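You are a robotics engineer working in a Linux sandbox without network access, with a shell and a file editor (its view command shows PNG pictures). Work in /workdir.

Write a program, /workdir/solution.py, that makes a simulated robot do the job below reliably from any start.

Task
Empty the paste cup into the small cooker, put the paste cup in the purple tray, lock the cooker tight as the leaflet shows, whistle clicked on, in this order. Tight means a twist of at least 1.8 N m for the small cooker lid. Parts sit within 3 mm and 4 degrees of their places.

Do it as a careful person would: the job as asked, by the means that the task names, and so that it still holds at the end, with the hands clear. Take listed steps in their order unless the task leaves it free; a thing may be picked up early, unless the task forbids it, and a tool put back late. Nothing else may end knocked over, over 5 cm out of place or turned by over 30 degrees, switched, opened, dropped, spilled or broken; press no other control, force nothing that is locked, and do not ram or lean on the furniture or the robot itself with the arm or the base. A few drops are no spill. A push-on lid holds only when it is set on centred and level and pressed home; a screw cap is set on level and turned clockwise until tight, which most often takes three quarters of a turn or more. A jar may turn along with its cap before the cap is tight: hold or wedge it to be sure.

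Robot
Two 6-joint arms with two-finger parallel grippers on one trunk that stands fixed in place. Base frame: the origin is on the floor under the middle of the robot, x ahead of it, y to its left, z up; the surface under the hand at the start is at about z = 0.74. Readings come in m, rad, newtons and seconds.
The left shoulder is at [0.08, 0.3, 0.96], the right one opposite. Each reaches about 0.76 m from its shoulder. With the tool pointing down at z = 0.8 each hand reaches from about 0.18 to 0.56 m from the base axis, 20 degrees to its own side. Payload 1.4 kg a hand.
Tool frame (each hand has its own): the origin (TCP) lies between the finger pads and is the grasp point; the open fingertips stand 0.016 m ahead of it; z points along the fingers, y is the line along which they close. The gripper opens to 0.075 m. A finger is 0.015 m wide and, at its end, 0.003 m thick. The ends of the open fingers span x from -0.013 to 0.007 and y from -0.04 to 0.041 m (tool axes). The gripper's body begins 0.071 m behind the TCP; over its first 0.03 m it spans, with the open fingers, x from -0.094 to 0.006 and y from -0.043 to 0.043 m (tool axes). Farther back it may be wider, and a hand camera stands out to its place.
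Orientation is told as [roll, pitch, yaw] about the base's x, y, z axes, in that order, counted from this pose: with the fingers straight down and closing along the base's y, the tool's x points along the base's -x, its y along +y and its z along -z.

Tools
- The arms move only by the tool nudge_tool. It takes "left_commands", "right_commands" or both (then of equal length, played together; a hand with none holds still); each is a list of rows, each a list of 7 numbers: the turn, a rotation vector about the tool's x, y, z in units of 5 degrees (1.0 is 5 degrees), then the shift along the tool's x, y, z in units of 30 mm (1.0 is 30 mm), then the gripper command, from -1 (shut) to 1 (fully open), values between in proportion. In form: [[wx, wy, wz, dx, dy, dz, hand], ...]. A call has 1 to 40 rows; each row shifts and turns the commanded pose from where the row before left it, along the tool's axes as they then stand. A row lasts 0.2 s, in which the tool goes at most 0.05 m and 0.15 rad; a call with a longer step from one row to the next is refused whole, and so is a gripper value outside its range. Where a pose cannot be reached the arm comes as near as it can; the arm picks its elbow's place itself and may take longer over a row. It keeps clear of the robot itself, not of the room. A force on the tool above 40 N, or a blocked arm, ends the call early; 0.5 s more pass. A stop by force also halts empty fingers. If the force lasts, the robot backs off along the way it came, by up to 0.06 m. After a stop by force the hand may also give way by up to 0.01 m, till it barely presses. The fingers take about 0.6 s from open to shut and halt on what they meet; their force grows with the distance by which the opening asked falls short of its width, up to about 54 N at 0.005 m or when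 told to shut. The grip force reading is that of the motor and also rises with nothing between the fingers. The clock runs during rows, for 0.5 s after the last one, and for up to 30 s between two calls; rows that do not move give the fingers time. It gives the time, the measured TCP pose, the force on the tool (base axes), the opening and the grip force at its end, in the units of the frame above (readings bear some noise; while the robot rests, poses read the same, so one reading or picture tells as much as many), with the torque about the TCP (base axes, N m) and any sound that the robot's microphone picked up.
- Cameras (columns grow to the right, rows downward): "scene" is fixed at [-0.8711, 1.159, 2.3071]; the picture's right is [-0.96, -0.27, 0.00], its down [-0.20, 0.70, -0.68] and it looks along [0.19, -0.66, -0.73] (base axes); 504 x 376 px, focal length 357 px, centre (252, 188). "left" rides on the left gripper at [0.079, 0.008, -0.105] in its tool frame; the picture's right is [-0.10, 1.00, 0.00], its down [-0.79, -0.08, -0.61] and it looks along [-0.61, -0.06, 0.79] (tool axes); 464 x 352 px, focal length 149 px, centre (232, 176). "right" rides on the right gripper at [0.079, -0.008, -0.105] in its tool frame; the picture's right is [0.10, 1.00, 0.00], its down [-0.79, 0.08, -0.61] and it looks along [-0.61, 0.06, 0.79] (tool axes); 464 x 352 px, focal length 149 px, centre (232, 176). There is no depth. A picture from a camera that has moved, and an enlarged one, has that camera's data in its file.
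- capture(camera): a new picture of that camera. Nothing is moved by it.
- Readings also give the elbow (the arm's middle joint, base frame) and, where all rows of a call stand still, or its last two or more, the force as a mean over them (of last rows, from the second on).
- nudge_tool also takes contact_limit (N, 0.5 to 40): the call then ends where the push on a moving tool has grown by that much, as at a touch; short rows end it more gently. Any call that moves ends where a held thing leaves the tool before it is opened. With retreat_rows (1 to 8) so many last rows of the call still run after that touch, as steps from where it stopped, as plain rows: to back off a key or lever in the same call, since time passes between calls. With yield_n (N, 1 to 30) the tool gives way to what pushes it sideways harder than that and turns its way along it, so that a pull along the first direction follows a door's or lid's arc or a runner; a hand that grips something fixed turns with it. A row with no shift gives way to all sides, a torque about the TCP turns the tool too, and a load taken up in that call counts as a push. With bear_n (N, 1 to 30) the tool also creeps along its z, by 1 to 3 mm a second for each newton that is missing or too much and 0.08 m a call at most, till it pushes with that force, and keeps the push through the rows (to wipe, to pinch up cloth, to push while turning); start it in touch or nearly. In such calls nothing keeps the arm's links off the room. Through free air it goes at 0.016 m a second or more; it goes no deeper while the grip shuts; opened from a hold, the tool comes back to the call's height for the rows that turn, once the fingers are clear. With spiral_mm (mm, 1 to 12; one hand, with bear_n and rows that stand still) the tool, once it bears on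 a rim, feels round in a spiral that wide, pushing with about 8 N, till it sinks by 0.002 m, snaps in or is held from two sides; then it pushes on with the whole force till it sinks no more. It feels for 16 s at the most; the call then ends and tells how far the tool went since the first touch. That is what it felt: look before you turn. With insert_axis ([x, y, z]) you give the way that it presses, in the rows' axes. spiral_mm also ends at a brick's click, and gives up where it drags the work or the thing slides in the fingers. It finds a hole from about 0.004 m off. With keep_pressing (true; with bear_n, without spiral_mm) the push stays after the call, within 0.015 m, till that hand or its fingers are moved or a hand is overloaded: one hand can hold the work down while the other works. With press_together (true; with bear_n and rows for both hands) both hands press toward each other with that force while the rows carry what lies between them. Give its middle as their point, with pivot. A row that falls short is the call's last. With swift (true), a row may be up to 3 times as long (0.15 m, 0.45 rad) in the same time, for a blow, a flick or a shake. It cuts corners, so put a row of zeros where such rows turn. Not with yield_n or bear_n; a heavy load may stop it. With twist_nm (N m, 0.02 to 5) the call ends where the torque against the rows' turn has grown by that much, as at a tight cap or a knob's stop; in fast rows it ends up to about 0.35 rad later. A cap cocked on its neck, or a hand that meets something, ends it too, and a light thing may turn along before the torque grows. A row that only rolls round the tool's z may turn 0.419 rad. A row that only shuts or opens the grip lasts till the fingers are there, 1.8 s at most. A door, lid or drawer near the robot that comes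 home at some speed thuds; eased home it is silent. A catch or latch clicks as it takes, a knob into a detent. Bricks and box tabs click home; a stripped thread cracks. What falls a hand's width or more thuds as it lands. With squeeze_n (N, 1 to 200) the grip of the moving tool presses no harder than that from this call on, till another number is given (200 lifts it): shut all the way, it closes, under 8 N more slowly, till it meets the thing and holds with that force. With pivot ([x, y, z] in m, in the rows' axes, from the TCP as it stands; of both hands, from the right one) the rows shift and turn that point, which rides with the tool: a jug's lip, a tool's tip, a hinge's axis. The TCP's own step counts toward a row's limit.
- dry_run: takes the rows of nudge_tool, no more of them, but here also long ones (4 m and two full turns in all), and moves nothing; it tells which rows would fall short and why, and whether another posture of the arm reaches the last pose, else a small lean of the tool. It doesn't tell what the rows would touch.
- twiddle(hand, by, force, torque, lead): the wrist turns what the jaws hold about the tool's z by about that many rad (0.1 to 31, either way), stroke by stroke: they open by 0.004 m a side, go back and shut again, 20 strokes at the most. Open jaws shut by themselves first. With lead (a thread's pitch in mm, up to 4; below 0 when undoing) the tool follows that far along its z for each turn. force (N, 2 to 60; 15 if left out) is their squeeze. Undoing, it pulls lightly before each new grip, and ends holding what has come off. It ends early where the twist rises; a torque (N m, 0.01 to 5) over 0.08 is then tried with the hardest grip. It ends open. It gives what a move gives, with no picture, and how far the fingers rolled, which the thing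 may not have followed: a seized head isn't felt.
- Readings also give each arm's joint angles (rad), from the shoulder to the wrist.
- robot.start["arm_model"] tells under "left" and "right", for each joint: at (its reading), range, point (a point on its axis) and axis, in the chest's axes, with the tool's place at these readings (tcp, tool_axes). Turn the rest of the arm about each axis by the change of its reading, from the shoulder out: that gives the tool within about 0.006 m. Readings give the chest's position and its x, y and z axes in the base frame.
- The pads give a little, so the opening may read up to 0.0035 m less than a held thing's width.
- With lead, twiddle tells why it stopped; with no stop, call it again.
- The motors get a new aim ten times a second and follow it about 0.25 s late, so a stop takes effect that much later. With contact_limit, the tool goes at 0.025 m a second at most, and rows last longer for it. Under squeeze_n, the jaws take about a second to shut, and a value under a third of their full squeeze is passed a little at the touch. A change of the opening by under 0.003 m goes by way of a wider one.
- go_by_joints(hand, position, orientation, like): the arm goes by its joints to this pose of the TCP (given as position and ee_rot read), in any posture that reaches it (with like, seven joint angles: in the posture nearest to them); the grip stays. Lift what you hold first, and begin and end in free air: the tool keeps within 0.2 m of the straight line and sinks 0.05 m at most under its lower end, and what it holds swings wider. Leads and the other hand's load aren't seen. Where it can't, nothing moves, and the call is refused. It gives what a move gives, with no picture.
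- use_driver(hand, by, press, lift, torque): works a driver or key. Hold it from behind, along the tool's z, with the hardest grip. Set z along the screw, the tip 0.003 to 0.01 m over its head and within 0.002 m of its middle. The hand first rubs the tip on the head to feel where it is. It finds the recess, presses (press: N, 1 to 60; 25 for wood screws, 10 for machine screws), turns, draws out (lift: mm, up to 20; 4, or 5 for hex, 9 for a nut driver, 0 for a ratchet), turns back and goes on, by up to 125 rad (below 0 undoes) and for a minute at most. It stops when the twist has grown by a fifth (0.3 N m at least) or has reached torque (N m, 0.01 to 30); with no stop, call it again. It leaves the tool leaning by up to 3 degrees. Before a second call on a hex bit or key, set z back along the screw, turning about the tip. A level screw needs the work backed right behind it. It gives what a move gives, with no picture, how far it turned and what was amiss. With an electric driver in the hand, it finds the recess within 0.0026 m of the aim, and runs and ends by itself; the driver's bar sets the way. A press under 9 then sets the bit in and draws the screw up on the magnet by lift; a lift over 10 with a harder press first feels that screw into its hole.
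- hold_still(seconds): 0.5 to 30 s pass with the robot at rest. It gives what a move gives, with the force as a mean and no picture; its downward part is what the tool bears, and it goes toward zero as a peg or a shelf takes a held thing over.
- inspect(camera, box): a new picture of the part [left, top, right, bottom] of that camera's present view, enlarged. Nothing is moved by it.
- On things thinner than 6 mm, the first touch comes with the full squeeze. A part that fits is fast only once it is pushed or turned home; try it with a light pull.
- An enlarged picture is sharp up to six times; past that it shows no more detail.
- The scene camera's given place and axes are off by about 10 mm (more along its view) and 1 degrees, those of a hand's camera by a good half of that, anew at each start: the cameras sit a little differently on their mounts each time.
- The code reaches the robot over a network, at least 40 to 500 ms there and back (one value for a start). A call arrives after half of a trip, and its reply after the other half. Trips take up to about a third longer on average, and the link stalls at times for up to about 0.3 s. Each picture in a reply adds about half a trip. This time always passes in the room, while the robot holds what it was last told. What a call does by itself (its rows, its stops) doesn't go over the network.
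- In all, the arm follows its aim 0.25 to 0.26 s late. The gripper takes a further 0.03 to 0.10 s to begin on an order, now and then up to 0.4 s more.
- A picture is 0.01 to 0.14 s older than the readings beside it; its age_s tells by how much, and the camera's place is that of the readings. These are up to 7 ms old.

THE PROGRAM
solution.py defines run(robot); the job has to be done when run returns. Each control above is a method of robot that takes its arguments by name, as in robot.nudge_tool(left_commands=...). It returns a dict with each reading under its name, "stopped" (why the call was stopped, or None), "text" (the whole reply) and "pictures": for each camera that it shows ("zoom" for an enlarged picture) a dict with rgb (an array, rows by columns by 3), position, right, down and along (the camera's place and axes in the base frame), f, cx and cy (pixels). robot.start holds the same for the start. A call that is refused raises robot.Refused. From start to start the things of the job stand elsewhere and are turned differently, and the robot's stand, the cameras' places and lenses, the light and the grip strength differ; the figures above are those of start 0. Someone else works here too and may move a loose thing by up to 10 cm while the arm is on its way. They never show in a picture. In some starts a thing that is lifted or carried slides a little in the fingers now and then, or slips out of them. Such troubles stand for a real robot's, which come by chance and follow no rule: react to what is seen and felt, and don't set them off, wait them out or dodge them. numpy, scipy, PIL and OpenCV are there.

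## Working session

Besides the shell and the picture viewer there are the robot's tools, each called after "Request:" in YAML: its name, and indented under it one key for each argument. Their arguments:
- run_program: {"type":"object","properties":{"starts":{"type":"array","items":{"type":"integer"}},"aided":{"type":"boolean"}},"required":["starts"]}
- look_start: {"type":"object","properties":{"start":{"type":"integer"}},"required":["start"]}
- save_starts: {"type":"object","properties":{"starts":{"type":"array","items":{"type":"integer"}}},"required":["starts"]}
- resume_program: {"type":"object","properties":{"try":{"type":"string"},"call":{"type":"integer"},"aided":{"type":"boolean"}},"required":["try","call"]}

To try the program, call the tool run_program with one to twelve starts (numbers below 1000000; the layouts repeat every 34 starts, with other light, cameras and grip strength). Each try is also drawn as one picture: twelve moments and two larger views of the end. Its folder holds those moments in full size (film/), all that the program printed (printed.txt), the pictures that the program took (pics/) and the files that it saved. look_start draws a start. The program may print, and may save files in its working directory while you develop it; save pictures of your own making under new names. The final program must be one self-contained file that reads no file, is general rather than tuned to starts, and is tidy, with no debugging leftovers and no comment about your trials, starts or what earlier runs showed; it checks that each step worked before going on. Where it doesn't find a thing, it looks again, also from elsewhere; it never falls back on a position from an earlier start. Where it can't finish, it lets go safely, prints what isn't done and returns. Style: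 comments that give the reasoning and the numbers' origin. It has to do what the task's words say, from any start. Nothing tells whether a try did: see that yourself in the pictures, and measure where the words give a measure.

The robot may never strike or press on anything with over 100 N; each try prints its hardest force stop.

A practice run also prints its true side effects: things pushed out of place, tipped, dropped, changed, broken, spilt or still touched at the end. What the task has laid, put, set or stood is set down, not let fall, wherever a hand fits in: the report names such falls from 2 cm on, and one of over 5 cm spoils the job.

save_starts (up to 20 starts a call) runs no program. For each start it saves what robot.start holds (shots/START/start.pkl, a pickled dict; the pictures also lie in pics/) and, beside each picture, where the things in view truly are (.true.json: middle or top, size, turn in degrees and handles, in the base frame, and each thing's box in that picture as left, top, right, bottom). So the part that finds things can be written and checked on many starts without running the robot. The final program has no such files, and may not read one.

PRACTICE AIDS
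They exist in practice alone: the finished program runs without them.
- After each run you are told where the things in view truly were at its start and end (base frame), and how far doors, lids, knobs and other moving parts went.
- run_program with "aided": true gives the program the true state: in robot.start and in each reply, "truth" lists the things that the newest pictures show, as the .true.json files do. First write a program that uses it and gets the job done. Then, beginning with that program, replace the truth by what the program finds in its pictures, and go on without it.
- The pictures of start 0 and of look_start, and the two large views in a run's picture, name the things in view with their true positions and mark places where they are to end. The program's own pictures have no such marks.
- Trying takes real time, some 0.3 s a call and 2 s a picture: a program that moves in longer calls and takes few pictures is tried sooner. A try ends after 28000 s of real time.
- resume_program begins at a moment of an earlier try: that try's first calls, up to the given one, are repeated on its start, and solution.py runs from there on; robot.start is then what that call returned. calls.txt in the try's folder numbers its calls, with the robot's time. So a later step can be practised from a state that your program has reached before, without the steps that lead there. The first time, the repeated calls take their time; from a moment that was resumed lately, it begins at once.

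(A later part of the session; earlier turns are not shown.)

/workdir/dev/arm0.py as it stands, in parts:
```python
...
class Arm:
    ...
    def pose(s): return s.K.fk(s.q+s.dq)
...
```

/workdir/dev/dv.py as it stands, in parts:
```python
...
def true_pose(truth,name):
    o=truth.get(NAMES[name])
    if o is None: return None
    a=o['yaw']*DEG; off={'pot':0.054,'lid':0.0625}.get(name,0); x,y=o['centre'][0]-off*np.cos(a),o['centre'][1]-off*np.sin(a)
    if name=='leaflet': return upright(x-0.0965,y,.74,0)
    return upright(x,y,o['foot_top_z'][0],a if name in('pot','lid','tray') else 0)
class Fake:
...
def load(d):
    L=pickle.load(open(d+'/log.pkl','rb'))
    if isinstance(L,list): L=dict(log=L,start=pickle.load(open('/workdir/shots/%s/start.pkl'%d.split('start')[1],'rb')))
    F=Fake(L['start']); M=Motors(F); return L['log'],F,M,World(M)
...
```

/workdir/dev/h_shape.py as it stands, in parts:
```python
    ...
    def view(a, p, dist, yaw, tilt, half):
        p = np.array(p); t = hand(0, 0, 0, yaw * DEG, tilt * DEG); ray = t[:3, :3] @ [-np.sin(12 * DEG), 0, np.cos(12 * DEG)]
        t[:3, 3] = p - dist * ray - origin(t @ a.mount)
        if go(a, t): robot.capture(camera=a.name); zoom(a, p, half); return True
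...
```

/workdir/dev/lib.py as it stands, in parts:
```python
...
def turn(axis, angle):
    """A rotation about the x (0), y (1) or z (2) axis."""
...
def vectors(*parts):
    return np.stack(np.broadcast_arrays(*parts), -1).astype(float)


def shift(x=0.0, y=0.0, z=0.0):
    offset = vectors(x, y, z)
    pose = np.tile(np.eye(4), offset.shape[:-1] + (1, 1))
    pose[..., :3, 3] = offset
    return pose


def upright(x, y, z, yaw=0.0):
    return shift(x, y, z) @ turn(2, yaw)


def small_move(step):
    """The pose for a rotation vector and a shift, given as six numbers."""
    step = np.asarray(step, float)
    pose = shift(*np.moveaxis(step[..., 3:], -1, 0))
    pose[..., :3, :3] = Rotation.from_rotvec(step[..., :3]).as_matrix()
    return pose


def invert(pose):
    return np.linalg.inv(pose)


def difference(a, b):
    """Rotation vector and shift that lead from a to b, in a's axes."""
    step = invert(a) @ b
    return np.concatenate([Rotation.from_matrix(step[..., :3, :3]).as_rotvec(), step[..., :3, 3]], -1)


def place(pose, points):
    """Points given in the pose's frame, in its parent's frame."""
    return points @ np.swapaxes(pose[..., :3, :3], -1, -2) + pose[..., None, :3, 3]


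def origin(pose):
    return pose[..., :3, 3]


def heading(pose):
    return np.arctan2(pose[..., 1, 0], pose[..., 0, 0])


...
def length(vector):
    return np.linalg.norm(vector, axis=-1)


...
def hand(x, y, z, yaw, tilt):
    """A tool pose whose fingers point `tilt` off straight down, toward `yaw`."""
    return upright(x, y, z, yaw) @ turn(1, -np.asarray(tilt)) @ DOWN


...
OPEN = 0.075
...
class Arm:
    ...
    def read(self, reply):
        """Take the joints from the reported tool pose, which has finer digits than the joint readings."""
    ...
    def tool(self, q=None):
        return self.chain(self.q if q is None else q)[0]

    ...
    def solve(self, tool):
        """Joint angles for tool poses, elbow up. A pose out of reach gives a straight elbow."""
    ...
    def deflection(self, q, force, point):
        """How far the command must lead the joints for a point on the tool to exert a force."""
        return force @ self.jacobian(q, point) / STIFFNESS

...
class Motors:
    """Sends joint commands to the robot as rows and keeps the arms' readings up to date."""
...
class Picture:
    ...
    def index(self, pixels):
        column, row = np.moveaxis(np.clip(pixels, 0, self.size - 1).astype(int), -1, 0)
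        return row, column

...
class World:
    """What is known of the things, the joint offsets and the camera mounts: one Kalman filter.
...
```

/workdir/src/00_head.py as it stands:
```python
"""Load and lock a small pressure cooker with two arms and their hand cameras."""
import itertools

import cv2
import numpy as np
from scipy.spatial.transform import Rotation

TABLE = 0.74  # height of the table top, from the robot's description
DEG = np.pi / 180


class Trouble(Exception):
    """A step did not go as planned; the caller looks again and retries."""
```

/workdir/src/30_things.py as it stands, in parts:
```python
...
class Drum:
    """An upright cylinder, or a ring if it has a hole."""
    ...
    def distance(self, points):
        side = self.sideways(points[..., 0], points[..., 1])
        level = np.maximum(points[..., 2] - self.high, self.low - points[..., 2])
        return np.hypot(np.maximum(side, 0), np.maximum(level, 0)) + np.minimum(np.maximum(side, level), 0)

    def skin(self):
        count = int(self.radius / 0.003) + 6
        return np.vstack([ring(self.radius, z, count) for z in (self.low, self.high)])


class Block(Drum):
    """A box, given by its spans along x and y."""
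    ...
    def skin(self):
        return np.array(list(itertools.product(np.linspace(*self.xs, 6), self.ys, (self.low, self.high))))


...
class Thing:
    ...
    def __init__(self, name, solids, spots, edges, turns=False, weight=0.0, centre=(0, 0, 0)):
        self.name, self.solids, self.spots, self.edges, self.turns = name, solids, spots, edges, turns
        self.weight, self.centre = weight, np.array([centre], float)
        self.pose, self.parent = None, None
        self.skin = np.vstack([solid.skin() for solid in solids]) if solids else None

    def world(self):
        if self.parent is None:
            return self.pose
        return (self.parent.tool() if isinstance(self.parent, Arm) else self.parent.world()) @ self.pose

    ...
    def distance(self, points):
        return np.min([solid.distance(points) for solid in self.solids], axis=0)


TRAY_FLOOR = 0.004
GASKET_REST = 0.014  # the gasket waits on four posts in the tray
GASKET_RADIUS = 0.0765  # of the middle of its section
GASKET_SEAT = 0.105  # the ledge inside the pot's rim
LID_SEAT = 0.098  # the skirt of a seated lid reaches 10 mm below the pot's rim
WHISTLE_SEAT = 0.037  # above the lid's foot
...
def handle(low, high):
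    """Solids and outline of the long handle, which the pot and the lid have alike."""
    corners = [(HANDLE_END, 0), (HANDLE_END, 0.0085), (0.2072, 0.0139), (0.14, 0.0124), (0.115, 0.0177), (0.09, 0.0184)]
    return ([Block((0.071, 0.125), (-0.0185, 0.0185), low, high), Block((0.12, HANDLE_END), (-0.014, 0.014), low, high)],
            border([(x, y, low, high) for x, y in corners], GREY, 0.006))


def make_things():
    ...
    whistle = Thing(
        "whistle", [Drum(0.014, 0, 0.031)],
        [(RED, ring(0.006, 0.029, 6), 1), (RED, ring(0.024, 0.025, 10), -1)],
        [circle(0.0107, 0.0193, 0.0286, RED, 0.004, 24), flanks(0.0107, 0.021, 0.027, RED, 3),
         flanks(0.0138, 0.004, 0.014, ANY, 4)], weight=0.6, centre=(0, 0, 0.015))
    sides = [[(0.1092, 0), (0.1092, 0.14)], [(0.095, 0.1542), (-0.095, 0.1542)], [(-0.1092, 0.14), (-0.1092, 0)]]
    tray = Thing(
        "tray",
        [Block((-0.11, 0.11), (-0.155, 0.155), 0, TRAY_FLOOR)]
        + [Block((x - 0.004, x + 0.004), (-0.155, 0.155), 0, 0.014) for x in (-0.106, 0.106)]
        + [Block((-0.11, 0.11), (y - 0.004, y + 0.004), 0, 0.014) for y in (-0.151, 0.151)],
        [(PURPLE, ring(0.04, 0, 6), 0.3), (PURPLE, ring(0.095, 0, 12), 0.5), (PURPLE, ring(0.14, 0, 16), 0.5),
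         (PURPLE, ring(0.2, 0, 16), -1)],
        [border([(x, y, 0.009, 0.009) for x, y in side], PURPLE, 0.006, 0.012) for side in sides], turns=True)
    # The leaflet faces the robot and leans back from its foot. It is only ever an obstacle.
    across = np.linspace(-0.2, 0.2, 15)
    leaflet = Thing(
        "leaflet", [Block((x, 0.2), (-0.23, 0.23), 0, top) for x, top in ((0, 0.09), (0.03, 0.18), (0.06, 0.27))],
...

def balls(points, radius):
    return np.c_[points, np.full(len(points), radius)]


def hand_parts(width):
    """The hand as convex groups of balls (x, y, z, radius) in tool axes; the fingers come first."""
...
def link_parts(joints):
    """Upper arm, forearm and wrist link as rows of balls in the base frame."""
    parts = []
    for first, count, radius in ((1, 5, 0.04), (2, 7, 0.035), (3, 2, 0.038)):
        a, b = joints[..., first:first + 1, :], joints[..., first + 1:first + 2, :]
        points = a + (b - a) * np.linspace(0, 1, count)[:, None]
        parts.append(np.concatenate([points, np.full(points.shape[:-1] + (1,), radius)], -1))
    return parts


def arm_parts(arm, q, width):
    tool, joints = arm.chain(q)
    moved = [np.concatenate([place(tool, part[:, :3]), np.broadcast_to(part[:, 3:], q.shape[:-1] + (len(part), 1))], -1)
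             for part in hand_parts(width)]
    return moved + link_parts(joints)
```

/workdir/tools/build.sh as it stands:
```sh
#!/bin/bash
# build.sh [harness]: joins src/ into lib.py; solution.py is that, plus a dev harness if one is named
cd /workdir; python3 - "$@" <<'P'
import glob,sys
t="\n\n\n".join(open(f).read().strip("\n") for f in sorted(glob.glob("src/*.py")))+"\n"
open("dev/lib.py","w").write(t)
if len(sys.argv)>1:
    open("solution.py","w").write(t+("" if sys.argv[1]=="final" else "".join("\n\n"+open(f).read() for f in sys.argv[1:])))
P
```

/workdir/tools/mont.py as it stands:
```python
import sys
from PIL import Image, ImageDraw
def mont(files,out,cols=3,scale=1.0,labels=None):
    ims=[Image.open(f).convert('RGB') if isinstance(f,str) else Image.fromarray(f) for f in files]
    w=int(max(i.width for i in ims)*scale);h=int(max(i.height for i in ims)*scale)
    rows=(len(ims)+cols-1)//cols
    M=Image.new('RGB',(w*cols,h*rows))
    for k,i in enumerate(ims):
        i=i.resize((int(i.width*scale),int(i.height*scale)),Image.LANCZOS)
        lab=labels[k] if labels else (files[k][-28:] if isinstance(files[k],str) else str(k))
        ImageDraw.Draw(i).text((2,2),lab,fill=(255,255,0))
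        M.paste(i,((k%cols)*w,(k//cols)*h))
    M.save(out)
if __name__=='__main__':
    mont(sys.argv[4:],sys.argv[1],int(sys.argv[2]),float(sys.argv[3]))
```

```bash
cd /workdir && python3 - <<'P'
import re
s=open('src/30_things.py').read()
s=s.replace("""        [Block((-0.11, 0.11), (-0.155, 0.155), 0, TRAY_FLOOR)]
        + [Block((x - 0.004""","""        [Block((x - 0.004""")
s=s.replace("""def balls(points, radius):
    return np.c_[points, np.full(len(points), radius)]
""","""def balls(points, radius):
    return np.concatenate([points, np.broadcast_to(radius, points.shape[:-1])[..., None]], -1)
""")
s=s.replace("""        points = a + (b - a) * np.linspace(0, 1, count)[:, None]
        parts.append(np.concatenate([points, np.full(points.shape[:-1] + (1,), radius)], -1))
""","""        parts.append(balls(a + (b - a) * np.linspace(0, 1, count)[:, None], radius))
""")
s=s.replace("""    moved = [np.concatenate([place(tool, part[:, :3]), np.broadcast_to(part[:, 3:], q.shape[:-1] + (len(part), 1))], -1)
             for part in hand_parts(width)]
    return moved + link_parts(joints)""","""    return [balls(place(tool, part[:, :3]), part[:, 3]) for part in hand_parts(width)] + link_parts(joints)""")
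s=s.replace("""        self.skin = np.vstack([solid.skin() for solid in solids]) if solids else None
""","""        self.skin = np.vstack([solid.skin() for solid in solids]) if solids else None
        self.size = length(self.skin).max() if solids else 0.0
""")
open('src/30_things.py','w').write(s)
P
cat > src/50_plan.py <<'P'
# ------------------------------------------------------------------ planning

ROOM = 0.010  # least clearance at the work, about twice the calibrated error of the hand
TRANSIT = 0.025  # least clearance on the way, where the soft arm strays more
SLACK = 3.5 * DEG  # kept from the joints' limits, for friction lag and later corrections
RISE = np.array([0, 0.025, 0.06])  # every grasp and every place is entered from above, through these heights
ALL_ROUND = np.arange(0, 360, 10) * DEG
SHELF = [Block((-0.3, 0.15), (-0.38, 0.38), 0, 0.93), Drum(0.06, 0, 2)]  # the robot's own shelf and mast

PUSH_POINT = np.array([-0.006, 0, 0.015])  # the shut fingertips' corner that meets a handle's side
PUSH_FORCE = 13.0  # N; at the handles' ends this is about 2.5 N m
LOCK_TURN = 36.5 * DEG  # from setting the lid on to its stop, where the handles are in line


class Hold:
    """How a thing is held: tool poses in its frame, a merit for each, and the jaws before and at the grasp."""

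    def __init__(self, tools, merit, opening, width, yaws=ALL_ROUND):
        self.tools = turn(2, yaws) @ tools[:, None]  # a round thing may be held from any side
        self.merit, self.opening, self.width, self.yaws = np.asarray(merit, float), opening, width, yaws


def make_holds(world):
    """The hand leans outward, since that adds reach and brings the work into its camera's view."""
    cup, rim, lid, knob = (np.array(tilts) for tilts in (
        (25, 35, 45, 55), (38, 38, 26, 26, 46, 46), (20, 32, 8, 20, 32, 8, -6, -6), (40, 28, 48)))
    # The gasket is pinched across its section, the fingertips' lower corner level with its underside.
    corner = 0.016 * np.cos(rim * DEG) + 0.006 * np.sin(rim * DEG)
    sides, backward = np.array([1, -1] * 3), np.array([0, 0, 0, 1, 1, 1, 0, 1])
    return {
        world.cup: Hold(hand(0, 0, 0.047, 0, cup * DEG), [0, 0, 0, 0], OPEN, 0.0535),
        world.gasket: Hold(hand(GASKET_RADIUS, -0.004 * sides, corner, sides * np.pi / 2, rim * DEG),
                           -abs(rim - 38) / 50, 0.03, 0.0065),
        # The lid is heavy, so it is held where the handle joins it.
        world.lid: Hold(hand(0.105, 0, 0.031, np.pi * (1 - backward), lid * DEG),
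                        -abs(lid - 20) / 80 - 0.15 * backward, 0.07, 0.0386, yaws=np.zeros(1)),
        world.whistle: Hold(hand(0, 0, 0.02, 0, knob * DEG), -abs(knob - 40) / 50, 0.055, 0.0268)}


def gap(solid, frame, parts):
    """The least distance from a solid or thing at a frame to each group of balls."""
    return (solid.distance(place(invert(frame), parts[..., :3])) - parts[..., 3]).min(-1)


def gap_between(parts, others):
    apart = cdist(parts.reshape(-1, 4)[:, :3], others[:, :3]) - others[:, 3]
    return (apart.min(1).reshape(parts.shape[:-1]) - parts[..., 3]).min(-1)


class Planner:
    """Chooses among sampled poses by reach and by clearance from all that is known to be there."""

    def __init__(self, world):
        self.world, self.arms, self.holds = world, world.arms, make_holds(world)

    def other(self, arm):
        return self.arms[arm is self.arms[0]]

    def bulk(self, arm, q):
        """An arm and what it holds, as balls."""
        parts = arm_parts(arm, q, arm.width)
        for thing in self.world.things:
            if thing.parent is arm:
                parts.append(balls(place(arm.tool(q) @ thing.pose, thing.skin), 0.004))
        return np.concatenate(parts, -2)

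    def clearance(self, arm, q, width, carried=None, grip=None, touch=(), others=None):
        """The room around an arm in each posture. Fingers and a carried thing may meet the things in `touch`."""
        parts = arm_parts(arm, q, width)
        if carried is not None:
            parts.insert(0, balls(place(arm.tool(q) @ grip, carried.skin), 0.0))
        fine, coarse = np.concatenate(parts[:-6], -2), np.concatenate(parts[-6:], -2)
        whole = np.concatenate(parts[:-3], -2)
        # Fingers go where they are sent more exactly than the wrist does, so they need less room.
        room = np.minimum(fine[..., 2].min(-1) + 0.022, (coarse[..., 2] - coarse[..., 3]).min(-1) - TRAY_FLOOR) - TABLE
        room = np.min([room, *(gap(solid, np.eye(4), whole) for solid in SHELF),
                       gap(Drum(0.07, 0, 1.1), shift(*arm.base[:2]), whole)], axis=0)
        for thing in self.world.things:
            if thing.pose is not None and thing is not carried and thing.holder() is None:
                room = np.minimum(room, gap(thing, thing.world(), coarse))
                if thing not in touch:
                    room = np.minimum(room, gap(thing, thing.world(), fine) + 0.005)
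        if others is not None:  # both arms err, so they keep farther apart
            room = np.minimum(room, gap_between(np.concatenate(parts, -2), others) - 0.012)
        return room

    def rate(self, arm, tools, width, carried=None, grip=None, touch=(), others=None):
        """Scores from 0 to 2 for moves, whose poses run along the first axis; minus infinity if impossible."""
        q = arm.solve(tools)
        slack, score = arm.slack(q).min(0), np.full(q.shape[1:-1], -np.inf)
        good = slack > SLACK
        if good.any():
            grip = None if grip is None else np.broadcast_to(grip, tools.shape)[:, good]
            room = self.clearance(arm, q[:, good], width, carried, grip, touch, others).min(0)
            score[good] = np.where(room > ROOM, np.minimum(room / 0.022, 1), -np.inf)
            score[good] += np.minimum(slack[good] / (15 * DEG), 1) - 0.15 * abs(q[0, good, 4])
        return score

    def access(self, arm, thing, poses, tools=None, touch=()):
        """For each pose of a thing and each kind of hold, the best score and its tool pose in the thing's frame."""
        hold = self.holds[thing]
        tools = hold.tools if tools is None else tools
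        moves = shift(z=RISE[:, None, None, None]) @ poses[:, None, None] @ tools
        score = self.rate(arm, moves, hold.opening, thing, invert(tools), touch)
        return score.max(-1), tools[np.arange(len(tools)), score.argmax(-1)]

    def transfer(self, thing, goals, touch, pour=False):
        """The best arm and hold to take a thing to one of its goals: (score, arm, tool pose in its frame)."""
        options = []
        for arm in self.arms:
            score, tools = self.access(arm, thing, thing.world()[None])
            score = score[0] + self.holds[thing].merit
            for kind in np.flatnonzero(np.isfinite(score)):
                end = self.access(arm, thing, goals, self.holds[thing].tools[kind][None], touch)[0].max()
                if pour:  # a cup that cannot go straight on to the tray is set down for the other arm
                    end = self.pour(arm, invert(tools[0, kind]))[0] + max(end, -0.5)
                options.append((score[kind] + end, arm, tools[0, kind]))
        return max(options, key=lambda option: option[0], default=(-np.inf, None, None))

    def free(self, thing, poses, margin):
        """Those of the poses at which a thing keeps clear of all others."""
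        skins = balls(place(poses, thing.skin), 0.0)
        others = [each for each in self.world.things if each is not thing and each.pose is not None and not each.holder()]
        return poses[np.min([gap(each, each.world(), skins) for each in others], axis=0) > margin]

    def stopovers(self, thing, goals, touch):
        """Free places on the table from which some hold leads on to a goal, and a score for each."""
        (x0, x1), (y0, y1) = self.world.area
        x, y, yaw = self.world.random.uniform([x0, y0, 0], [x1, y1, 2 * np.pi], (1500, 3)).T
        spots = self.free(thing, upright(x, y, TABLE, yaw), 0.025)
        tray = place(invert(self.world.tray.world()), origin(spots))
        spots = spots[(abs(tray[:, :2]) > [0.11, 0.155]).any(1)][:250 if thing.turns else 25]
        onward = [np.minimum(self.access(arm, thing, spots)[0], self.access(arm, thing, goals, touch=touch)[0].max(0))
                  for arm in self.arms]
        score = np.max(onward, axis=(0, 2))
        best = np.argsort(-score)[:min(np.isfinite(score).sum(), 60)]
        return spots[best], score[best]

    def pour(self, arm, grip):
        """The best way to tip the held cup over the pot: (score, the cup's poses in the pot's frame)."""
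        pot, cup = self.world.pot, self.world.cup
        angle = np.arange(0, 141, 10)[:, None, None] * DEG
        # The lip stays 1 cm short of the pot's axis, as the paste leaves it with some speed.
        tipped = turn(2, ALL_ROUND[:, None]) @ shift(-0.01) @ turn(1, angle) @ shift(-0.028, 0, -0.072) @ turn(2, ALL_ROUND)
        above = pot.world() @ shift(z=0.165) @ tipped @ invert(grip)
        tipped = tipped[:, arm.slack(arm.solve(above[[0, 5, 11]])).min(0) > -5 * DEG]
        if tipped.shape[1] == 0:
            return -np.inf, None
        # It is as low as it can be with cup and hand 15 mm above the plane of the rim.
        body = np.vstack([*hand_parts(self.holds[cup].width), balls(place(grip, cup.skin), 0.0)])
        height = 0.108 + 0.015 - (place(tipped @ invert(grip), body[:, :3])[..., 2] - body[:, 3]).min(-1)
        tipped = shift(z=height) @ tipped
        q = arm.solve(pot.world() @ tipped @ invert(grip))
        slack = np.minimum.accumulate(arm.slack(q))
        smooth = abs(np.diff(q, axis=0, prepend=q[:1])).max(-1) < 35 * DEG
        room = self.clearance(arm, q, self.holds[cup].width, cup, grip)
        count = np.logical_and.accumulate((slack > 2.5 * DEG) & smooth & (room > ROOM)).sum(0)
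        # The paste runs from 55 degrees on and is out by 110; more tilt clears the last of it.
        score = np.where(count > 11, 0.3 * (count - 12) + np.minimum(slack[11] / (10 * DEG), 1), -np.inf)
        score -= 12 * (height[6:12].max(0) - 0.16)
        best = np.argmax(score)
        return score[best], tipped[:count[best], best]

    def push_poses(self, pot, way, angles, radius, skew, tilt):
        """Tool poses that push, the pot's handle anticlockwise (way 1) or the lid's clockwise (way -1)."""
        height = 0.078 if way > 0 else LID_SEAT + 0.022
        tip = turn(2, angles) @ shift(radius, -way * 0.014, height) @ turn(2, -angles)
        return pot @ tip @ hand(0, 0, 0, way * np.pi / 2 + skew, tilt) @ shift(*-PUSH_POINT)

    def pushers(self, pot):
        """Two arms that can push the handles together: (score, [(arm, way, radius, skew, tilt)])."""
        # With less than 55 degrees of tilt, the wide root of the fingers would meet the other handle.
        skew, tilt = (v.ravel() * DEG for v in np.meshgrid(np.arange(-40, 41, 10), (58, 64)))
        best = -np.inf, None
        for (holder, pusher), radius in itertools.product((self.arms, self.arms[::-1]), (0.195, 0.175, 0.155)):
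            ranked = []
            for arm, way, angles in ((holder, 1, [-9, -9, 3]), (pusher, -1, [38, 38, -5])):
                poses = self.push_poses(pot, way, np.array(angles)[:, None] * DEG, radius, skew, tilt)
                poses[0] = shift(z=0.04) @ poses[0]
                score = self.rate(arm, poses, 0.0, touch=(self.world.pot, self.world.lid)) - abs(skew) - abs(tilt - 58 * DEG)
                force = way * pot[:3, 1] * PUSH_FORCE * 0.195 / radius
                ranked.append([(score[i], (arm, way, radius, skew[i], tilt[i]), q) for i, q in enumerate(arm.solve(poses[2]))
                               if np.isfinite(score[i]) and arm.slack(q + arm.deflection(q, force, PUSH_POINT)) > 0])
            for a, b in itertools.product(*ranked):
                score = a[0] + b[0] + 20 * (radius - 0.195)
                if score > best[0] and gap_between(np.vstack(arm_parts(holder, a[2], 0.0)[2:]),
                                                   np.vstack(arm_parts(pusher, b[2], 0.0))) > 0.008:
                    best = score, [a[1], b[1]]
        return best

    def line(self, arm, goal):
        """Joint angles for a straight move of the tool."""
        step = difference(arm.tool(), goal)
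        parts = np.linspace(0, 1, int(max(length(step[3:]) / 0.004, length(step[:3]) / 0.03)) + 2)[1:]
        path = arm.solve(arm.tool() @ small_move(parts[:, None] * step))
        if arm.slack(path[-1]) < -0.5 * DEG or abs(np.diff([arm.q, *path], axis=0)).max() > 15 * DEG:
            raise Trouble("a straight move is out of reach")
        return path

    def route(self, arm, goal, level=False):
        """A free joint path to a posture: direct if possible, else by one or two points higher up."""
        carried = next((thing for thing in self.world.things if thing.parent is arm), None)
        grip, others = carried and carried.pose, self.bulk(self.other(arm), self.other(arm).q)

        def room(q):
            return self.clearance(arm, q, max(arm.width, arm.opening), carried, grip, others=others)

        def leg(a, b):
            path = np.linspace(a, b, int(abs(b - a) @ [25, 25, 20, 10, 10, 4]) + 2)
            if level:
                poses = arm.tool(path) @ grip
                path = arm.solve(upright(*origin(poses).T, heading(poses)) @ invert(grip))
                if arm.slack(path).min() < DEG or abs(np.diff(path, axis=0)).max() > 25 * DEG:
                    return None
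            # Near its ends a path needs no more room than they have themselves.
            away = [length(origin(arm.tool(path)) - origin(arm.tool(end))) for end in (arm.q, goal)]
            need = np.minimum(TRANSIT, np.minimum(*(own - 0.002 + 0.15 * far for own, far in zip(ends, away))))
            return path if (room(path) > need).all() else None

        ends = room(np.array([arm.q, goal]))
        direct = leg(arm.q, goal)
        if direct is not None:
            return direct
        for scatter in (0.2, 0.5):
            share = self.world.random.uniform(-0.1, 1.1, (400, 1))
            points = arm.q + share * (goal - arm.q) + self.world.random.normal(size=(400, 6)) * scatter - [0, 0.25, 0, 0, 0, 0]
            points = points[arm.slack(points) > SLACK]
            points = points[room(points) > TRANSIT + 0.01]
            legs = [[], []]
            for point in sorted(points, key=lambda point: length(point - arm.q) + length(goal - point))[:50]:
                there, onward = leg(arm.q, point), leg(point, goal)
                if there is not None and onward is not None:
                    return np.vstack([there, onward])
                for found, path in zip(legs, (there, onward)):
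                    found += [] if path is None else [path]
            for there, onward in itertools.product(legs[0][:6], legs[1][:6]):
                between = leg(there[-1], onward[0])
                if between is not None:
                    return np.vstack([there, between, onward])
        raise Trouble("no free way was found")

    def viewpoint(self, arm, points, distance, tilt, others):
        """The posture from which a camera best sees some points, keeping clear of the balls `others`."""
        middle = (points.min(0) + points.max(0)) / 2
        bearing = np.arctan2(*(middle - arm.base)[1::-1])
        yaw, slant, far, aside = (v.ravel() for v in np.meshgrid(
            bearing + np.arange(-90, 91, 15) * DEG, np.arange(-5, 66, 10) * DEG, (0.8, 1, 1.25, 1.55), (-0.4, 0, 0.4)))
        # The part of the picture that the fingers leave free is centred 8 degrees off the tool's z.
        sight = vectors(-0.14, aside, 1)
        sight *= (far * distance / length(sight))[:, None]
        tools = hand(*middle, yaw, slant) @ shift(*-(origin(arm.mount) + sight).T)
        score = self.rate(arm, tools[None], arm.width, others=others)
        good = np.isfinite(score)
        good[good] = self.clearance(arm, arm.solve(tools[good]), arm.width, others=others) > TRANSIT
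        if not good.any():
            return -np.inf, None
        cameras = tools[good] @ arm.mount
        seen = place(invert(cameras), points)
        shown = (abs(seen[..., 0]) < 1.3 * seen[..., 2]) & (abs(seen[..., 1] / seen[..., 2] + 0.62) < 0.5)
        rays = points - origin(cameras)[:, None]
        for *centre, radius in others[others[:, 3] > 0.005]:
            along = np.clip(((centre - origin(cameras))[:, None] * rays).sum(-1) / length(rays)**2, 0, 1)
            shown &= length(origin(cameras)[:, None] + along[..., None] * rays - centre) > radius + 0.012
        score = 0.3 * score[good] + 4 * shown.mean(1) - (abs(np.log(far)) + abs(slant - tilt) + 0.5 * abs(aside))[good]
        return score.max(), arm.solve(tools[good][score.argmax()])
P
sed -i 's/^from scipy.spatial.transform import Rotation/from scipy.spatial.distance import cdist\nfrom scipy.spatial.transform import Rotation/' src/00_head.py
cat > dev/lay.py <<'P'
"true layouts as World objects"
import json
from dv import *
def layout(s):
    T={}
    for c in ('scene','left','right'):
        for o in json.load(open(f'/workdir/shots/{s}/pics/000_{c}.true.json'))['things']: T[o['name']]=o
    F=Fake(pickle.load(open(f'/workdir/shots/{s}/start.pkl','rb'))); M=Motors(F); W=World(M)
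    for t in W.things: t.pose=true_pose(T,t.name)
    if W.leaflet.pose is None:
        c=T['small cooker']['centre']; W.leaflet.pose=upright(c[0]+0.28-0.0965,c[1]-0.03,.74,0)
    if W.whistle.pose is None: W.whistle.pose=W.tray.pose@shift(-.06,-.08,.004)
    x=W.leaflet.pose[0,3]; W.area=((x-.3,x-.08),(W.lid.pose[1,3]-.03,W.tray.pose[1,3]))
    return M,W,Planner(W)
P
tools/build.sh; cat > tmp/p1.py <<'P'
import sys; sys.path[:0]=['dev']
from lay import *
def d(r): 
    if not np.isfinite(r[0]): return '-----------'
    return '%s%4.1f t%2d'%(r[1].name[0],r[0],round(np.arccos(-r[2][2,2])/DEG))
for s in [int(a) for a in sys.argv[1:]] or range(34):
    M,W,P=layout(s); t0=time.time(); o='%2d pot%4d lid%4d'%(s,heading(W.pot.pose)/DEG,heading(W.lid.pose)/DEG)
    spots=P.free(W.cup,(W.tray.pose@shift(np.linspace(-.062,.062,3)[:,None],np.linspace(-.107,.107,7),TRAY_FLOOR)).reshape(-1,4,4),.015)
    spots=spots[length((origin(spots)-origin(W.gasket.pose))[:,:2])>.1]
    r=P.transfer(W.cup,spots,(),pour=True); o+=' cup '+d(r)
    if r[1]:
        sc,pp=P.pour(r[1],invert(r[2])); o+=' pour %.1f %d h%d'%(sc,len(pp)*10-10,(place(pp[9],W.cup.skin)[:,2].min()-.108)*1e3)
        o+=' direct' if np.isfinite(P.access(r[1],W.cup,spots,(turn(2,ALL_ROUND)@r[2])[None])[0].max()) else ' RELAY '
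    t1=time.time(); W.cup.pose=None
    o+=' gas '+d(P.transfer(W.gasket,(W.pot.pose@shift(z=GASKET_SEAT))[None],(W.pot,))); W.gasket.pose=None
    goal=W.pot.pose@upright(0,0,LID_SEAT,LOCK_TURN)
    o+=' lid '+d(P.transfer(W.lid,goal[None],(W.pot,))); W.lid.pose=goal@turn(2,-.17); t2=time.time()
    sc,pu=P.pushers(W.pot.pose); t3=time.time(); o+=' push %.1f '%sc+(' '.join('%s%.3f/%d/%d'%(a.name[0],r,k/DEG,t/DEG) for a,w,r,k,t in pu) if pu else '')
    W.lid.pose=W.pot.pose@shift(z=LID_SEAT)
    o+=' whi '+d(P.transfer(W.whistle,(W.lid.pose@shift(z=WHISTLE_SEAT))[None],(W.lid,)))
    print(o,'%.0f %.0f %.0f'%(t1-t0,t2-t1,t3-t2),flush=True)
P
python3 tmp/p1.py 0 1 14 32
```

```text
 0 pot 150 lid-145 cup r 5.3 t55 pour 1.6 130 h15 direct gas r 3.7 t38 lid r 3.9 t20 push 3.7 l0.195/0/58 r0.195/0/58 whi r 4.0 t40 2 0 0
 1 pot   1 lid-178 cup r 2.9 t55 pour 1.6 130 h15 RELAY  gas l 3.7 t38 lid ----------- push 2.9 r0.195/-10/64 l0.195/29/58 whi l 4.0 t40 2 0 0
14 pot -18 lid 107 cup l 5.3 t55 pour 1.6 130 h15 direct gas l 3.7 t38 lid ----------- push 3.1 r0.195/0/58 l0.195/40/58 whi l 4.0 t40 3 0 0
32 pot   3 lid  73 cup r 4.9 t55 pour 1.6 130 h16 direct gas l 3.8 t38 lid ----------- push 1.7 r0.195/-29/64 l0.195/40/64 whi l 3.9 t40 2 0 0
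```

```bash
cd /workdir && python3 tmp/p1.py | sed 's/0\.195/R/g'
```

```text
 0 pot 150 lid-145 cup r 5.3 t55 pour 1.6 130 h15 direct gas r 3.7 t38 lid r 3.9 t20 push 3.7 lR/0/58 rR/0/58 whi r 4.0 t40 2 0 0
 1 pot   1 lid-178 cup r 2.9 t55 pour 1.6 130 h15 RELAY  gas l 3.7 t38 lid ----------- push 2.9 rR/-10/64 lR/29/58 whi l 4.0 t40 2 0 0
 2 pot 150 lid-172 cup r 5.3 t55 pour 1.6 130 h15 direct gas r 3.7 t38 lid r 4.0 t20 push 3.7 lR/0/58 rR/0/58 whi r 4.0 t40 2 0 0
 3 pot 152 lid -25 cup r 2.9 t55 pour 1.6 130 h15 RELAY  gas r 3.7 t38 lid ----------- push 3.7 lR/0/58 rR/0/58 whi ----------- 2 0 0
 4 pot 150 lid 176 cup l 5.1 t55 pour 1.3 120 h19 direct gas r 3.8 t38 lid r 4.0 t20 push 3.7 lR/0/58 rR/0/58 whi l 3.3 t48 2 0 0
 5 pot 179 lid 127 cup r 2.9 t55 pour 1.6 130 h15 RELAY  gas r 3.7 t38 lid r 4.0 t20 push 3.6 lR/0/58 rR/-10/58 whi l 3.3 t48 2 0 0
 6 pot 150 lid  -8 cup l 5.2 t55 pour 1.6 130 h15 direct gas l 3.7 t38 lid ----------- push 3.3 lR/0/58 rR/20/58 whi l 3.9 t40 3 0 0
 7 pot 153 lid 176 cup l 4.8 t45 pour 0.9 110 h32 direct gas l 3.7 t38 lid r 4.0 t20 push 3.6 lR/10/58 rR/0/58 whi l 3.9 t40 2 0 0
 8 pot-169 lid  33 cup l 5.3 t55 pour 1.6 130 h15 direct gas r 3.8 t38 lid ----------- push 3.4 lR/0/58 rR/-20/58 whi l 4.0 t40 2 0 0
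 9 pot 150 lid 180 cup r 4.9 t55 pour 1.6 130 h15 direct gas ----------- lid r 4.0 t20 push 3.7 lR/0/58 rR/0/58 whi ----------- 1 0 0
10 pot 150 lid  18 cup l 5.4 t55 pour 1.6 130 h16 direct gas l 3.8 t38 lid ----------- push 3.5 lR/10/58 rR/0/58 whi l 4.0 t40 3 0 0
11 pot-174 lid -82 cup l 4.4 t35 pour 0.9 110 h33 direct gas l 3.8 t38 lid r 3.7 t 8 push 3.5 lR/-10/58 rR/0/58 whi l 3.9 t40 2 0 0
12 pot 150 lid-176 cup l 5.0 t55 pour 1.3 120 h19 direct gas l 3.7 t38 lid r 4.0 t20 push 3.4 lR/20/58 rR/0/58 whi l 3.7 t40 2 0 0
13 pot 150 lid -84 cup l 4.6 t55 pour 1.0 120 h54 direct gas l 3.5 t46 lid ----------- push 3.7 lR/0/58 rR/0/58 whi ----------- 2 0 0
14 pot -18 lid 107 cup l 5.3 t55 pour 1.6 130 h15 direct gas l 3.7 t38 lid ----------- push 3.1 rR/0/58 lR/40/58 whi l 4.0 t40 3 0 0
15 pot 150 lid -91 cup l 5.0 t55 pour 1.3 120 h19 direct gas l 3.7 t38 lid r 3.2 t20 push 3.4 lR/20/58 rR/0/58 whi l 3.8 t40 2 0 0
16 pot 175 lid 179 cup r 4.4 t55 pour 1.6 130 h15 direct gas r 3.8 t38 lid r 4.0 t20 push 3.7 lR/0/58 rR/0/58 whi ----------- 2 0 0
17 pot 150 lid 171 cup l 5.2 t55 pour 1.6 130 h16 direct gas r 3.7 t38 lid r 4.0 t20 push 3.4 lR/0/58 rR/10/58 whi l 3.9 t40 2 0 0
18 pot 150 lid 176 cup r 5.3 t55 pour 1.6 130 h16 direct gas l 3.7 t38 lid r 4.0 t20 push 3.6 lR/10/58 rR/0/58 whi l 3.3 t48 2 0 0
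19 pot-170 lid   3 cup l 5.1 t55 pour 1.3 120 h19 direct gas l 3.7 t38 lid ----------- push 3.5 lR/0/58 rR/-10/58 whi l 3.4 t48 2 0 0
20 pot 150 lid-178 cup r 5.2 t55 pour 1.6 130 h16 direct gas l 3.7 t38 lid r 4.0 t20 push 3.4 lR/20/58 rR/0/58 whi l 3.7 t40 2 0 0
21 pot 149 lid 174 cup l 5.4 t55 pour 1.6 130 h15 direct gas l 3.8 t38 lid r 4.0 t20 push 3.1 lR/40/58 rR/0/58 whi l 4.0 t40 3 0 0
22 pot 150 lid  -4 cup r 5.3 t55 pour 1.6 130 h15 direct gas ----------- lid ----------- push 3.7 lR/0/58 rR/0/58 whi r 4.0 t40 2 0 0
23 pot 152 lid-176 cup l 5.0 t55 pour 1.3 120 h19 direct gas l 3.7 t38 lid r 4.0 t20 push 3.6 lR/10/58 rR/0/58 whi l 3.9 t40 2 0 0
24 pot 150 lid-180 cup l 5.2 t55 pour 1.6 130 h15 direct gas l 3.8 t38 lid r 4.0 t20 push 3.5 lR/10/58 rR/0/58 whi l 3.9 t40 2 0 0
25 pot 150 lid -99 cup l 4.6 t55 pour 1.0 120 h54 direct gas l 3.6 t46 lid r 3.3 t 8 push 3.7 lR/0/58 rR/0/58 whi ----------- 2 0 0
26 pot 150 lid 157 cup l 4.9 t55 pour 1.3 120 h16 direct gas l 3.8 t38 lid r 4.0 t20 push 3.5 lR/10/58 rR/0/58 whi l 3.9 t40 2 0 0
27 pot 150 lid -56 cup l 4.7 t55 pour 1.1 120 h19 direct gas l 3.7 t38 lid ----------- push 3.6 lR/10/58 rR/0/58 whi l 3.3 t48 2 0 0
28 pot 150 lid 173 cup r 5.3 t55 pour 1.6 130 h15 direct gas r 3.7 t38 lid r 4.0 t20 push 3.7 lR/0/58 rR/0/58 whi r 4.0 t40 2 0 0
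29 pot 150 lid   8 cup l 5.1 t55 pour 1.3 120 h19 direct gas l 3.8 t38 lid ----------- push 3.5 lR/10/58 rR/0/58 whi l 4.0 t40 2 0 0
30 pot 150 lid 180 cup l 4.9 t55 pour 1.3 120 h19 direct gas l 3.7 t38 lid r 4.0 t20 push 3.7 lR/0/58 rR/0/58 whi r 3.4 t48 2 0 0
31 pot 150 lid-175 cup r 5.4 t55 pour 1.6 130 h16 direct gas l 3.7 t38 lid r 4.0 t20 push 3.6 lR/10/58 rR/0/58 whi r 3.8 t40 2 0 0
32 pot   3 lid  73 cup r 4.9 t55 pour 1.6 130 h16 direct gas l 3.8 t38 lid ----------- push 1.7 rR/-29/64 lR/40/64 whi l 3.9 t40 2 0 0
33 pot 176 lid-176 cup l 5.3 t55 pour 1.6 130 h15 direct gas l 3.7 t38 lid r 4.0 t20 push 3.7 lR/0/58 rR/0/58 whi l 3.9 t40 2 0 0
```

```bash
cd /workdir && python3 - <<'P'
s=open('src/50_plan.py').read()
a=s.index("    def access("); b=s.index("    def pour(")
s=s[:a]+'''    def access(self, arm, thing, goal, tools=None):
        """For each of a goal's poses and each kind of hold: the best score, and its tool pose in the thing's frame."""
        hold = self.holds[thing]
        tools = hold.tools if tools is None else tools
        moves = shift(z=RISE[:, None, None, None]) @ goal.world()[:, None, None] @ tools
        score = self.rate(arm, moves, hold.opening, thing, invert(tools), touch=(goal.support,))
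        return score.max(-1) + goal.merit[:, None], tools[np.arange(len(tools)), score.argmax(-1)]

    def transfer(self, thing, goal, pour=False):
        """The best arm and hold to take a thing to a goal: (score, arm, tool pose in the thing's frame)."""
        hold, options = self.holds[thing], []
        for arm in self.arms:
            (score,), (tools,) = self.access(arm, thing, Goal(None, thing.world()[None]))
            for kind in np.flatnonzero(np.isfinite(score)):
                end = self.access(arm, thing, goal, hold.tools[kind][None])[0].max(initial=-np.inf)
                if pour:  # a cup that cannot go straight on to the tray will be set down for the other arm
                    end = self.pour(arm, invert(tools[kind]))[0] + max(0.5 * end, -0.3)
                options.append((score[kind] + hold.merit[kind] + end, arm, tools[kind]))
        return max(options, key=lambda option: option[0], default=(-np.inf, None, None))

    def room_at(self, thing, poses):
        """How far a thing would stand from all others at each of some poses; the tray does not count."""
        skins = balls(place(poses, thing.skin), 0.0)
        return np.min([gap(each, each.world(), skins) for each in self.world.things
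                       if each not in (thing, self.world.tray) and each.pose is not None and not each.holder()], axis=0)

    def stopover(self, thing, goal):
        """Free places to set a thing down for a new grasp, from which some hold leads on to the goal."""
        world, count = self.world, 300 if thing.turns else 40
        x, y, yaw = world.random.uniform([*world.area[0], 0], [*world.area[1], 2 * np.pi], (10 * count, 3)).T
        spots = upright(x, y, TABLE, yaw)
        # A place is beside the tray, or for a small thing well inside it.
        outside = (abs(place(invert(world.tray.world()) @ spots, thing.skin)[..., :2]) - TRAY_HALF).max(-1)
        inside = (outside.max(1) < -0.03) & (thing is world.whistle)
        spots[inside, 2, 3] += TRAY_FLOOR
        spots = spots[(inside | (outside.min(1) > 0.015)) & (self.room_at(thing, spots) > 0.02)][:count]
        merit = np.full(len(spots), -np.inf)
        for arm in self.arms:
            onward = self.access(arm, thing, goal)[0].max(0) + self.holds[thing].merit
            if np.isfinite(onward).any():
                good = np.isfinite(onward)
                here = self.access(arm, thing, Goal(None, spots), self.holds[thing].tools[good])[0]
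                merit = np.maximum(merit, (here + onward[good]).max(1))
        merit -= length(origin(spots) - origin(thing.world()))
        return Goal(None, spots[np.isfinite(merit)], merit[np.isfinite(merit)])

    def tray_places(self):
        """Places for the cup, the better the more room they leave at the things that are handled later."""
        world, (x, y) = self.world, TRAY_HALF - 0.047
        poses = shift(np.linspace(-x, x, 4)[:, None], np.linspace(-y, y, 7), TRAY_FLOOR).reshape(-1, 4, 4)
        spots = world.tray.world() @ poses
        room = self.room_at(world.cup, spots)
        good = (room > 0.012) & (length((origin(spots) - origin(world.gasket.world()))[:, :2]) > GASKET_RADIUS)
        return Goal(world.tray, poses[good], 10 * np.minimum(room[good], 0.06) - 0.6)

'''+s[b:]
s=s.replace('''def make_holds(world):''','''class Goal:
    """Poses at which a thing may be set down, each with a merit, relative to the thing that is to bear it."""

    def __init__(self, support, poses, merit=0.0):
        self.support, self.poses, self.merit = support, poses, merit + np.zeros(len(poses))

    def world(self):
        return self.poses if self.support is None else self.support.world() @ self.poses


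def make_holds(world):''')
s=s.replace("""def make_holds(world):
""","""def make_holds(world):
""")
open('src/50_plan.py','w').write(s)
s=open('src/30_things.py').read()
s=s.replace("TRAY_FLOOR = 0.004\n","TRAY_FLOOR = 0.004\nTRAY_HALF = np.array([0.11, 0.155])\n")
open('src/30_things.py','w').write(s)
s=open('dev/lay.py').read()
s=s.replace("W.area=((x-.3,x-.08),(W.lid.pose[1,3]-.03,W.tray.pose[1,3]))","W.area=((x-.33,W.lid.pose[1,3]-.03),(x-.05,W.tray.pose[1,3]))")
open('dev/lay.py','w').write(s)
P
tools/build.sh; cat > tmp/p2.py <<'P'
import sys; sys.path[:0]=['dev']
from lay import *
def d(r): 
    if not np.isfinite(r[0]): return '---'
    return '%s%.1f/%d'%(r[1].name[0],r[0],round(np.arccos(-r[2][2,2])/DEG))
def put(P,t,arm,tool,goal):
    sc,tl=P.access(arm,t,goal,(turn(2,P.holds[t].yaws)@tool)[None]); i=sc[:,0].argmax() if len(sc) else 0
    if not len(sc) or not np.isfinite(sc[i,0]): return False
    t.pose=goal.world()[i]; return True
def at_(t): return '@%.2f,%.2f'%tuple(t.pose[:2,3])+(',%d'%(heading(t.pose)/DEG) if t.turns else '')
def carry(P,t,goal):
    o=''
    for k in range(2):
        r=P.transfer(t,goal)
        if np.isfinite(r[0]): put(P,t,r[1],r[2],goal); return o+d(r)
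        g=P.stopover(t,goal); r=P.transfer(t,g)
        if not np.isfinite(r[0]): return o+'FAIL(%d)'%len(g.poses)
        put(P,t,r[1],r[2],g); o+=d(r)+at_(t)+'>'
    return o+'FAIL'
for s in [int(a) for a in sys.argv[1:]] or range(34):
    M,W,P=layout(s); t0=time.time(); o='%2d'%s
    g=P.tray_places(); r=P.transfer(W.cup,g,pour=True); o+=' cup '+d(r)
    if not put(P,W.cup,r[1],r[2],g):
        ok=put(P,W.cup,r[1],r[2],P.stopover(W.cup,g)); o+=(at_(W.cup)+'>'+carry(P,W.cup,g)) if ok else 'FAIL'
    o+='(%d)'%(P.room_at(W.cup,W.cup.pose[None])[0]*1e3)
    o+=' gas '+carry(P,W.gasket,Goal(W.pot,shift(z=GASKET_SEAT)[None])); W.gasket.pose=None
    goal=upright(0,0,LID_SEAT,LOCK_TURN)
    o+=' lid '+carry(P,W.lid,Goal(W.pot,goal[None])); W.lid.pose=W.pot.pose@goal@turn(2,-.17)
    sc,pu=P.pushers(W.pot.pose); o+=' push %.1f'%sc
    W.lid.pose=W.pot.pose@shift(z=LID_SEAT)
    o+=' whi '+carry(P,W.whistle,Goal(W.lid,shift(z=WHISTLE_SEAT)[None]))
    print(o,'%.0fs'%(time.time()-t0),flush=True)
P
python3 tmp/p2.py
```

```text
 0 cup r4.4/55(66) gas r3.7/38 lid r3.9/20 push 3.7 whi r3.7/40 3s
 1 cup r3.1/55@0.38,-0.22>l3.9/45(67) gas l3.7/38 lid r7.5/20@0.55,-0.31,-99>r3.6/32 push 2.9 whi l4.0/40 6s
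 2 cup r4.2/55(22) gas r3.7/38 lid r4.0/20 push 3.7 whi r4.0/40 2s
 3 cup r3.1/55@0.36,-0.23>l4.0/45(67) gas r3.7/38 lid r7.7/20@0.37,-0.49,-133>r3.9/20 push 3.7 whi l7.8/40@0.48,0.17>r4.0/40 12s
 4 cup r4.2/55(35) gas r3.8/38 lid r4.0/20 push 3.7 whi l3.3/48 2s
 5 cup r4.3/55(34) gas r3.7/38 lid r4.0/20 push 3.6 whi l3.3/48 2s
 6 cup l4.3/55(67) gas l3.7/38 lid r7.7/20@0.38,-0.48,78>r3.9/20 push 3.3 whi l3.9/40 6s
 7 cup l4.1/55(67) gas l3.7/38 lid r4.0/20 push 3.6 whi l3.9/40 3s
 8 cup r4.4/55(66) gas r3.8/38 lid r7.7/20@0.39,-0.51,63>r3.9/20 push 3.4 whi l3.9/40 6s
 9 cup r4.4/55(67) gas l7.5/38@0.54,-0.00>r4.0/38 lid r4.0/20 push 3.7 whi l7.6/40@0.52,0.06>r4.0/40 20s
10 cup l4.4/55(66) gas l3.7/38 lid r7.7/20@0.46,-0.46,74>r3.9/20 push 3.5 whi l4.0/40 6s
11 cup l3.4/35(67) gas l3.7/38 lid r3.7/8 push 3.5 whi l3.9/40 2s
12 cup l4.1/55(67) gas l3.7/38 lid r4.0/20 push 3.4 whi l3.7/40 3s
13 cup l3.7/55(66) gas l3.5/46 lid r7.7/20@0.51,-0.41,-122>r3.9/20 push 3.7 whi l7.7/40@0.57,0.06>r4.0/40 8s
14 cup l4.4/55(67) gas l3.7/38 lid FAIL(0) push 3.1 whi l4.0/40 4s
15 cup l4.1/55(67) gas l3.7/38 lid r3.2/20 push 3.4 whi l3.8/40 3s
16 cup r4.4/55(67) gas r3.8/38 lid r4.0/20 push 3.7 whi l7.8/40@0.50,0.15>r4.0/40 5s
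17 cup l4.3/55(66) gas r3.7/38 lid r4.0/20 push 3.4 whi l3.9/40 3s
18 cup r4.4/55(67) gas l3.7/38 lid r4.0/20 push 3.4 whi l3.3/48 3s
19 cup l4.1/55(67) gas l3.7/38 lid r7.7/20@0.47,-0.46,78>r3.9/20 push 3.5 whi l3.3/48 5s
20 cup r4.4/55(67) gas l3.7/38 lid r4.0/20 push 3.0 whi l3.7/40 3s
21 cup l4.3/55(67) gas l3.8/38 lid r4.0/20 push 3.1 whi l4.0/40 3s
22 cup r4.4/55(67) gas l7.2/38@0.38,-0.25>r4.0/38 lid r7.7/20@0.42,-0.51,-133>r3.9/20 push 3.4 whi r4.0/40 12s
23 cup l4.1/55(66) gas l3.7/38 lid r4.0/20 push 3.6 whi l3.9/40 2s
24 cup l4.4/55(67) gas l3.8/38 lid r4.0/20 push 3.5 whi l3.9/40 3s
25 cup r4.4/55(67) gas l3.6/46 lid r3.3/8 push 3.7 whi l7.6/40@0.48,0.13>r4.0/40 5s
26 cup l4.1/55(66) gas l3.8/38 lid r4.0/20 push 3.5 whi l3.9/40 3s
27 cup l3.8/55(67) gas l3.7/38 lid r7.7/20@0.43,-0.39,-121>r3.9/20 push 3.6 whi l3.3/48 5s
28 cup r4.4/55(67) gas r3.7/38 lid r4.0/20 push 3.7 whi r3.8/40 3s
29 cup l4.1/55(66) gas l3.8/38 lid r7.7/20@0.37,-0.44,-133>r3.9/20 push 3.5 whi l4.0/40 5s
30 cup l4.1/55(67) gas l3.7/38 lid r4.0/20 push 3.7 whi r3.4/48 2s
31 cup r4.4/55(66) gas l3.7/38 lid r4.0/20 push 3.4 whi r3.8/40 2s
32 cup r4.4/55(66) gas l3.8/38 lid FAIL(0) push 1.6 whi l3.9/40 3s
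33 cup l4.4/55(67) gas l3.7/38 lid r4.0/20 push 3.6 whi l3.9/40 3s
```

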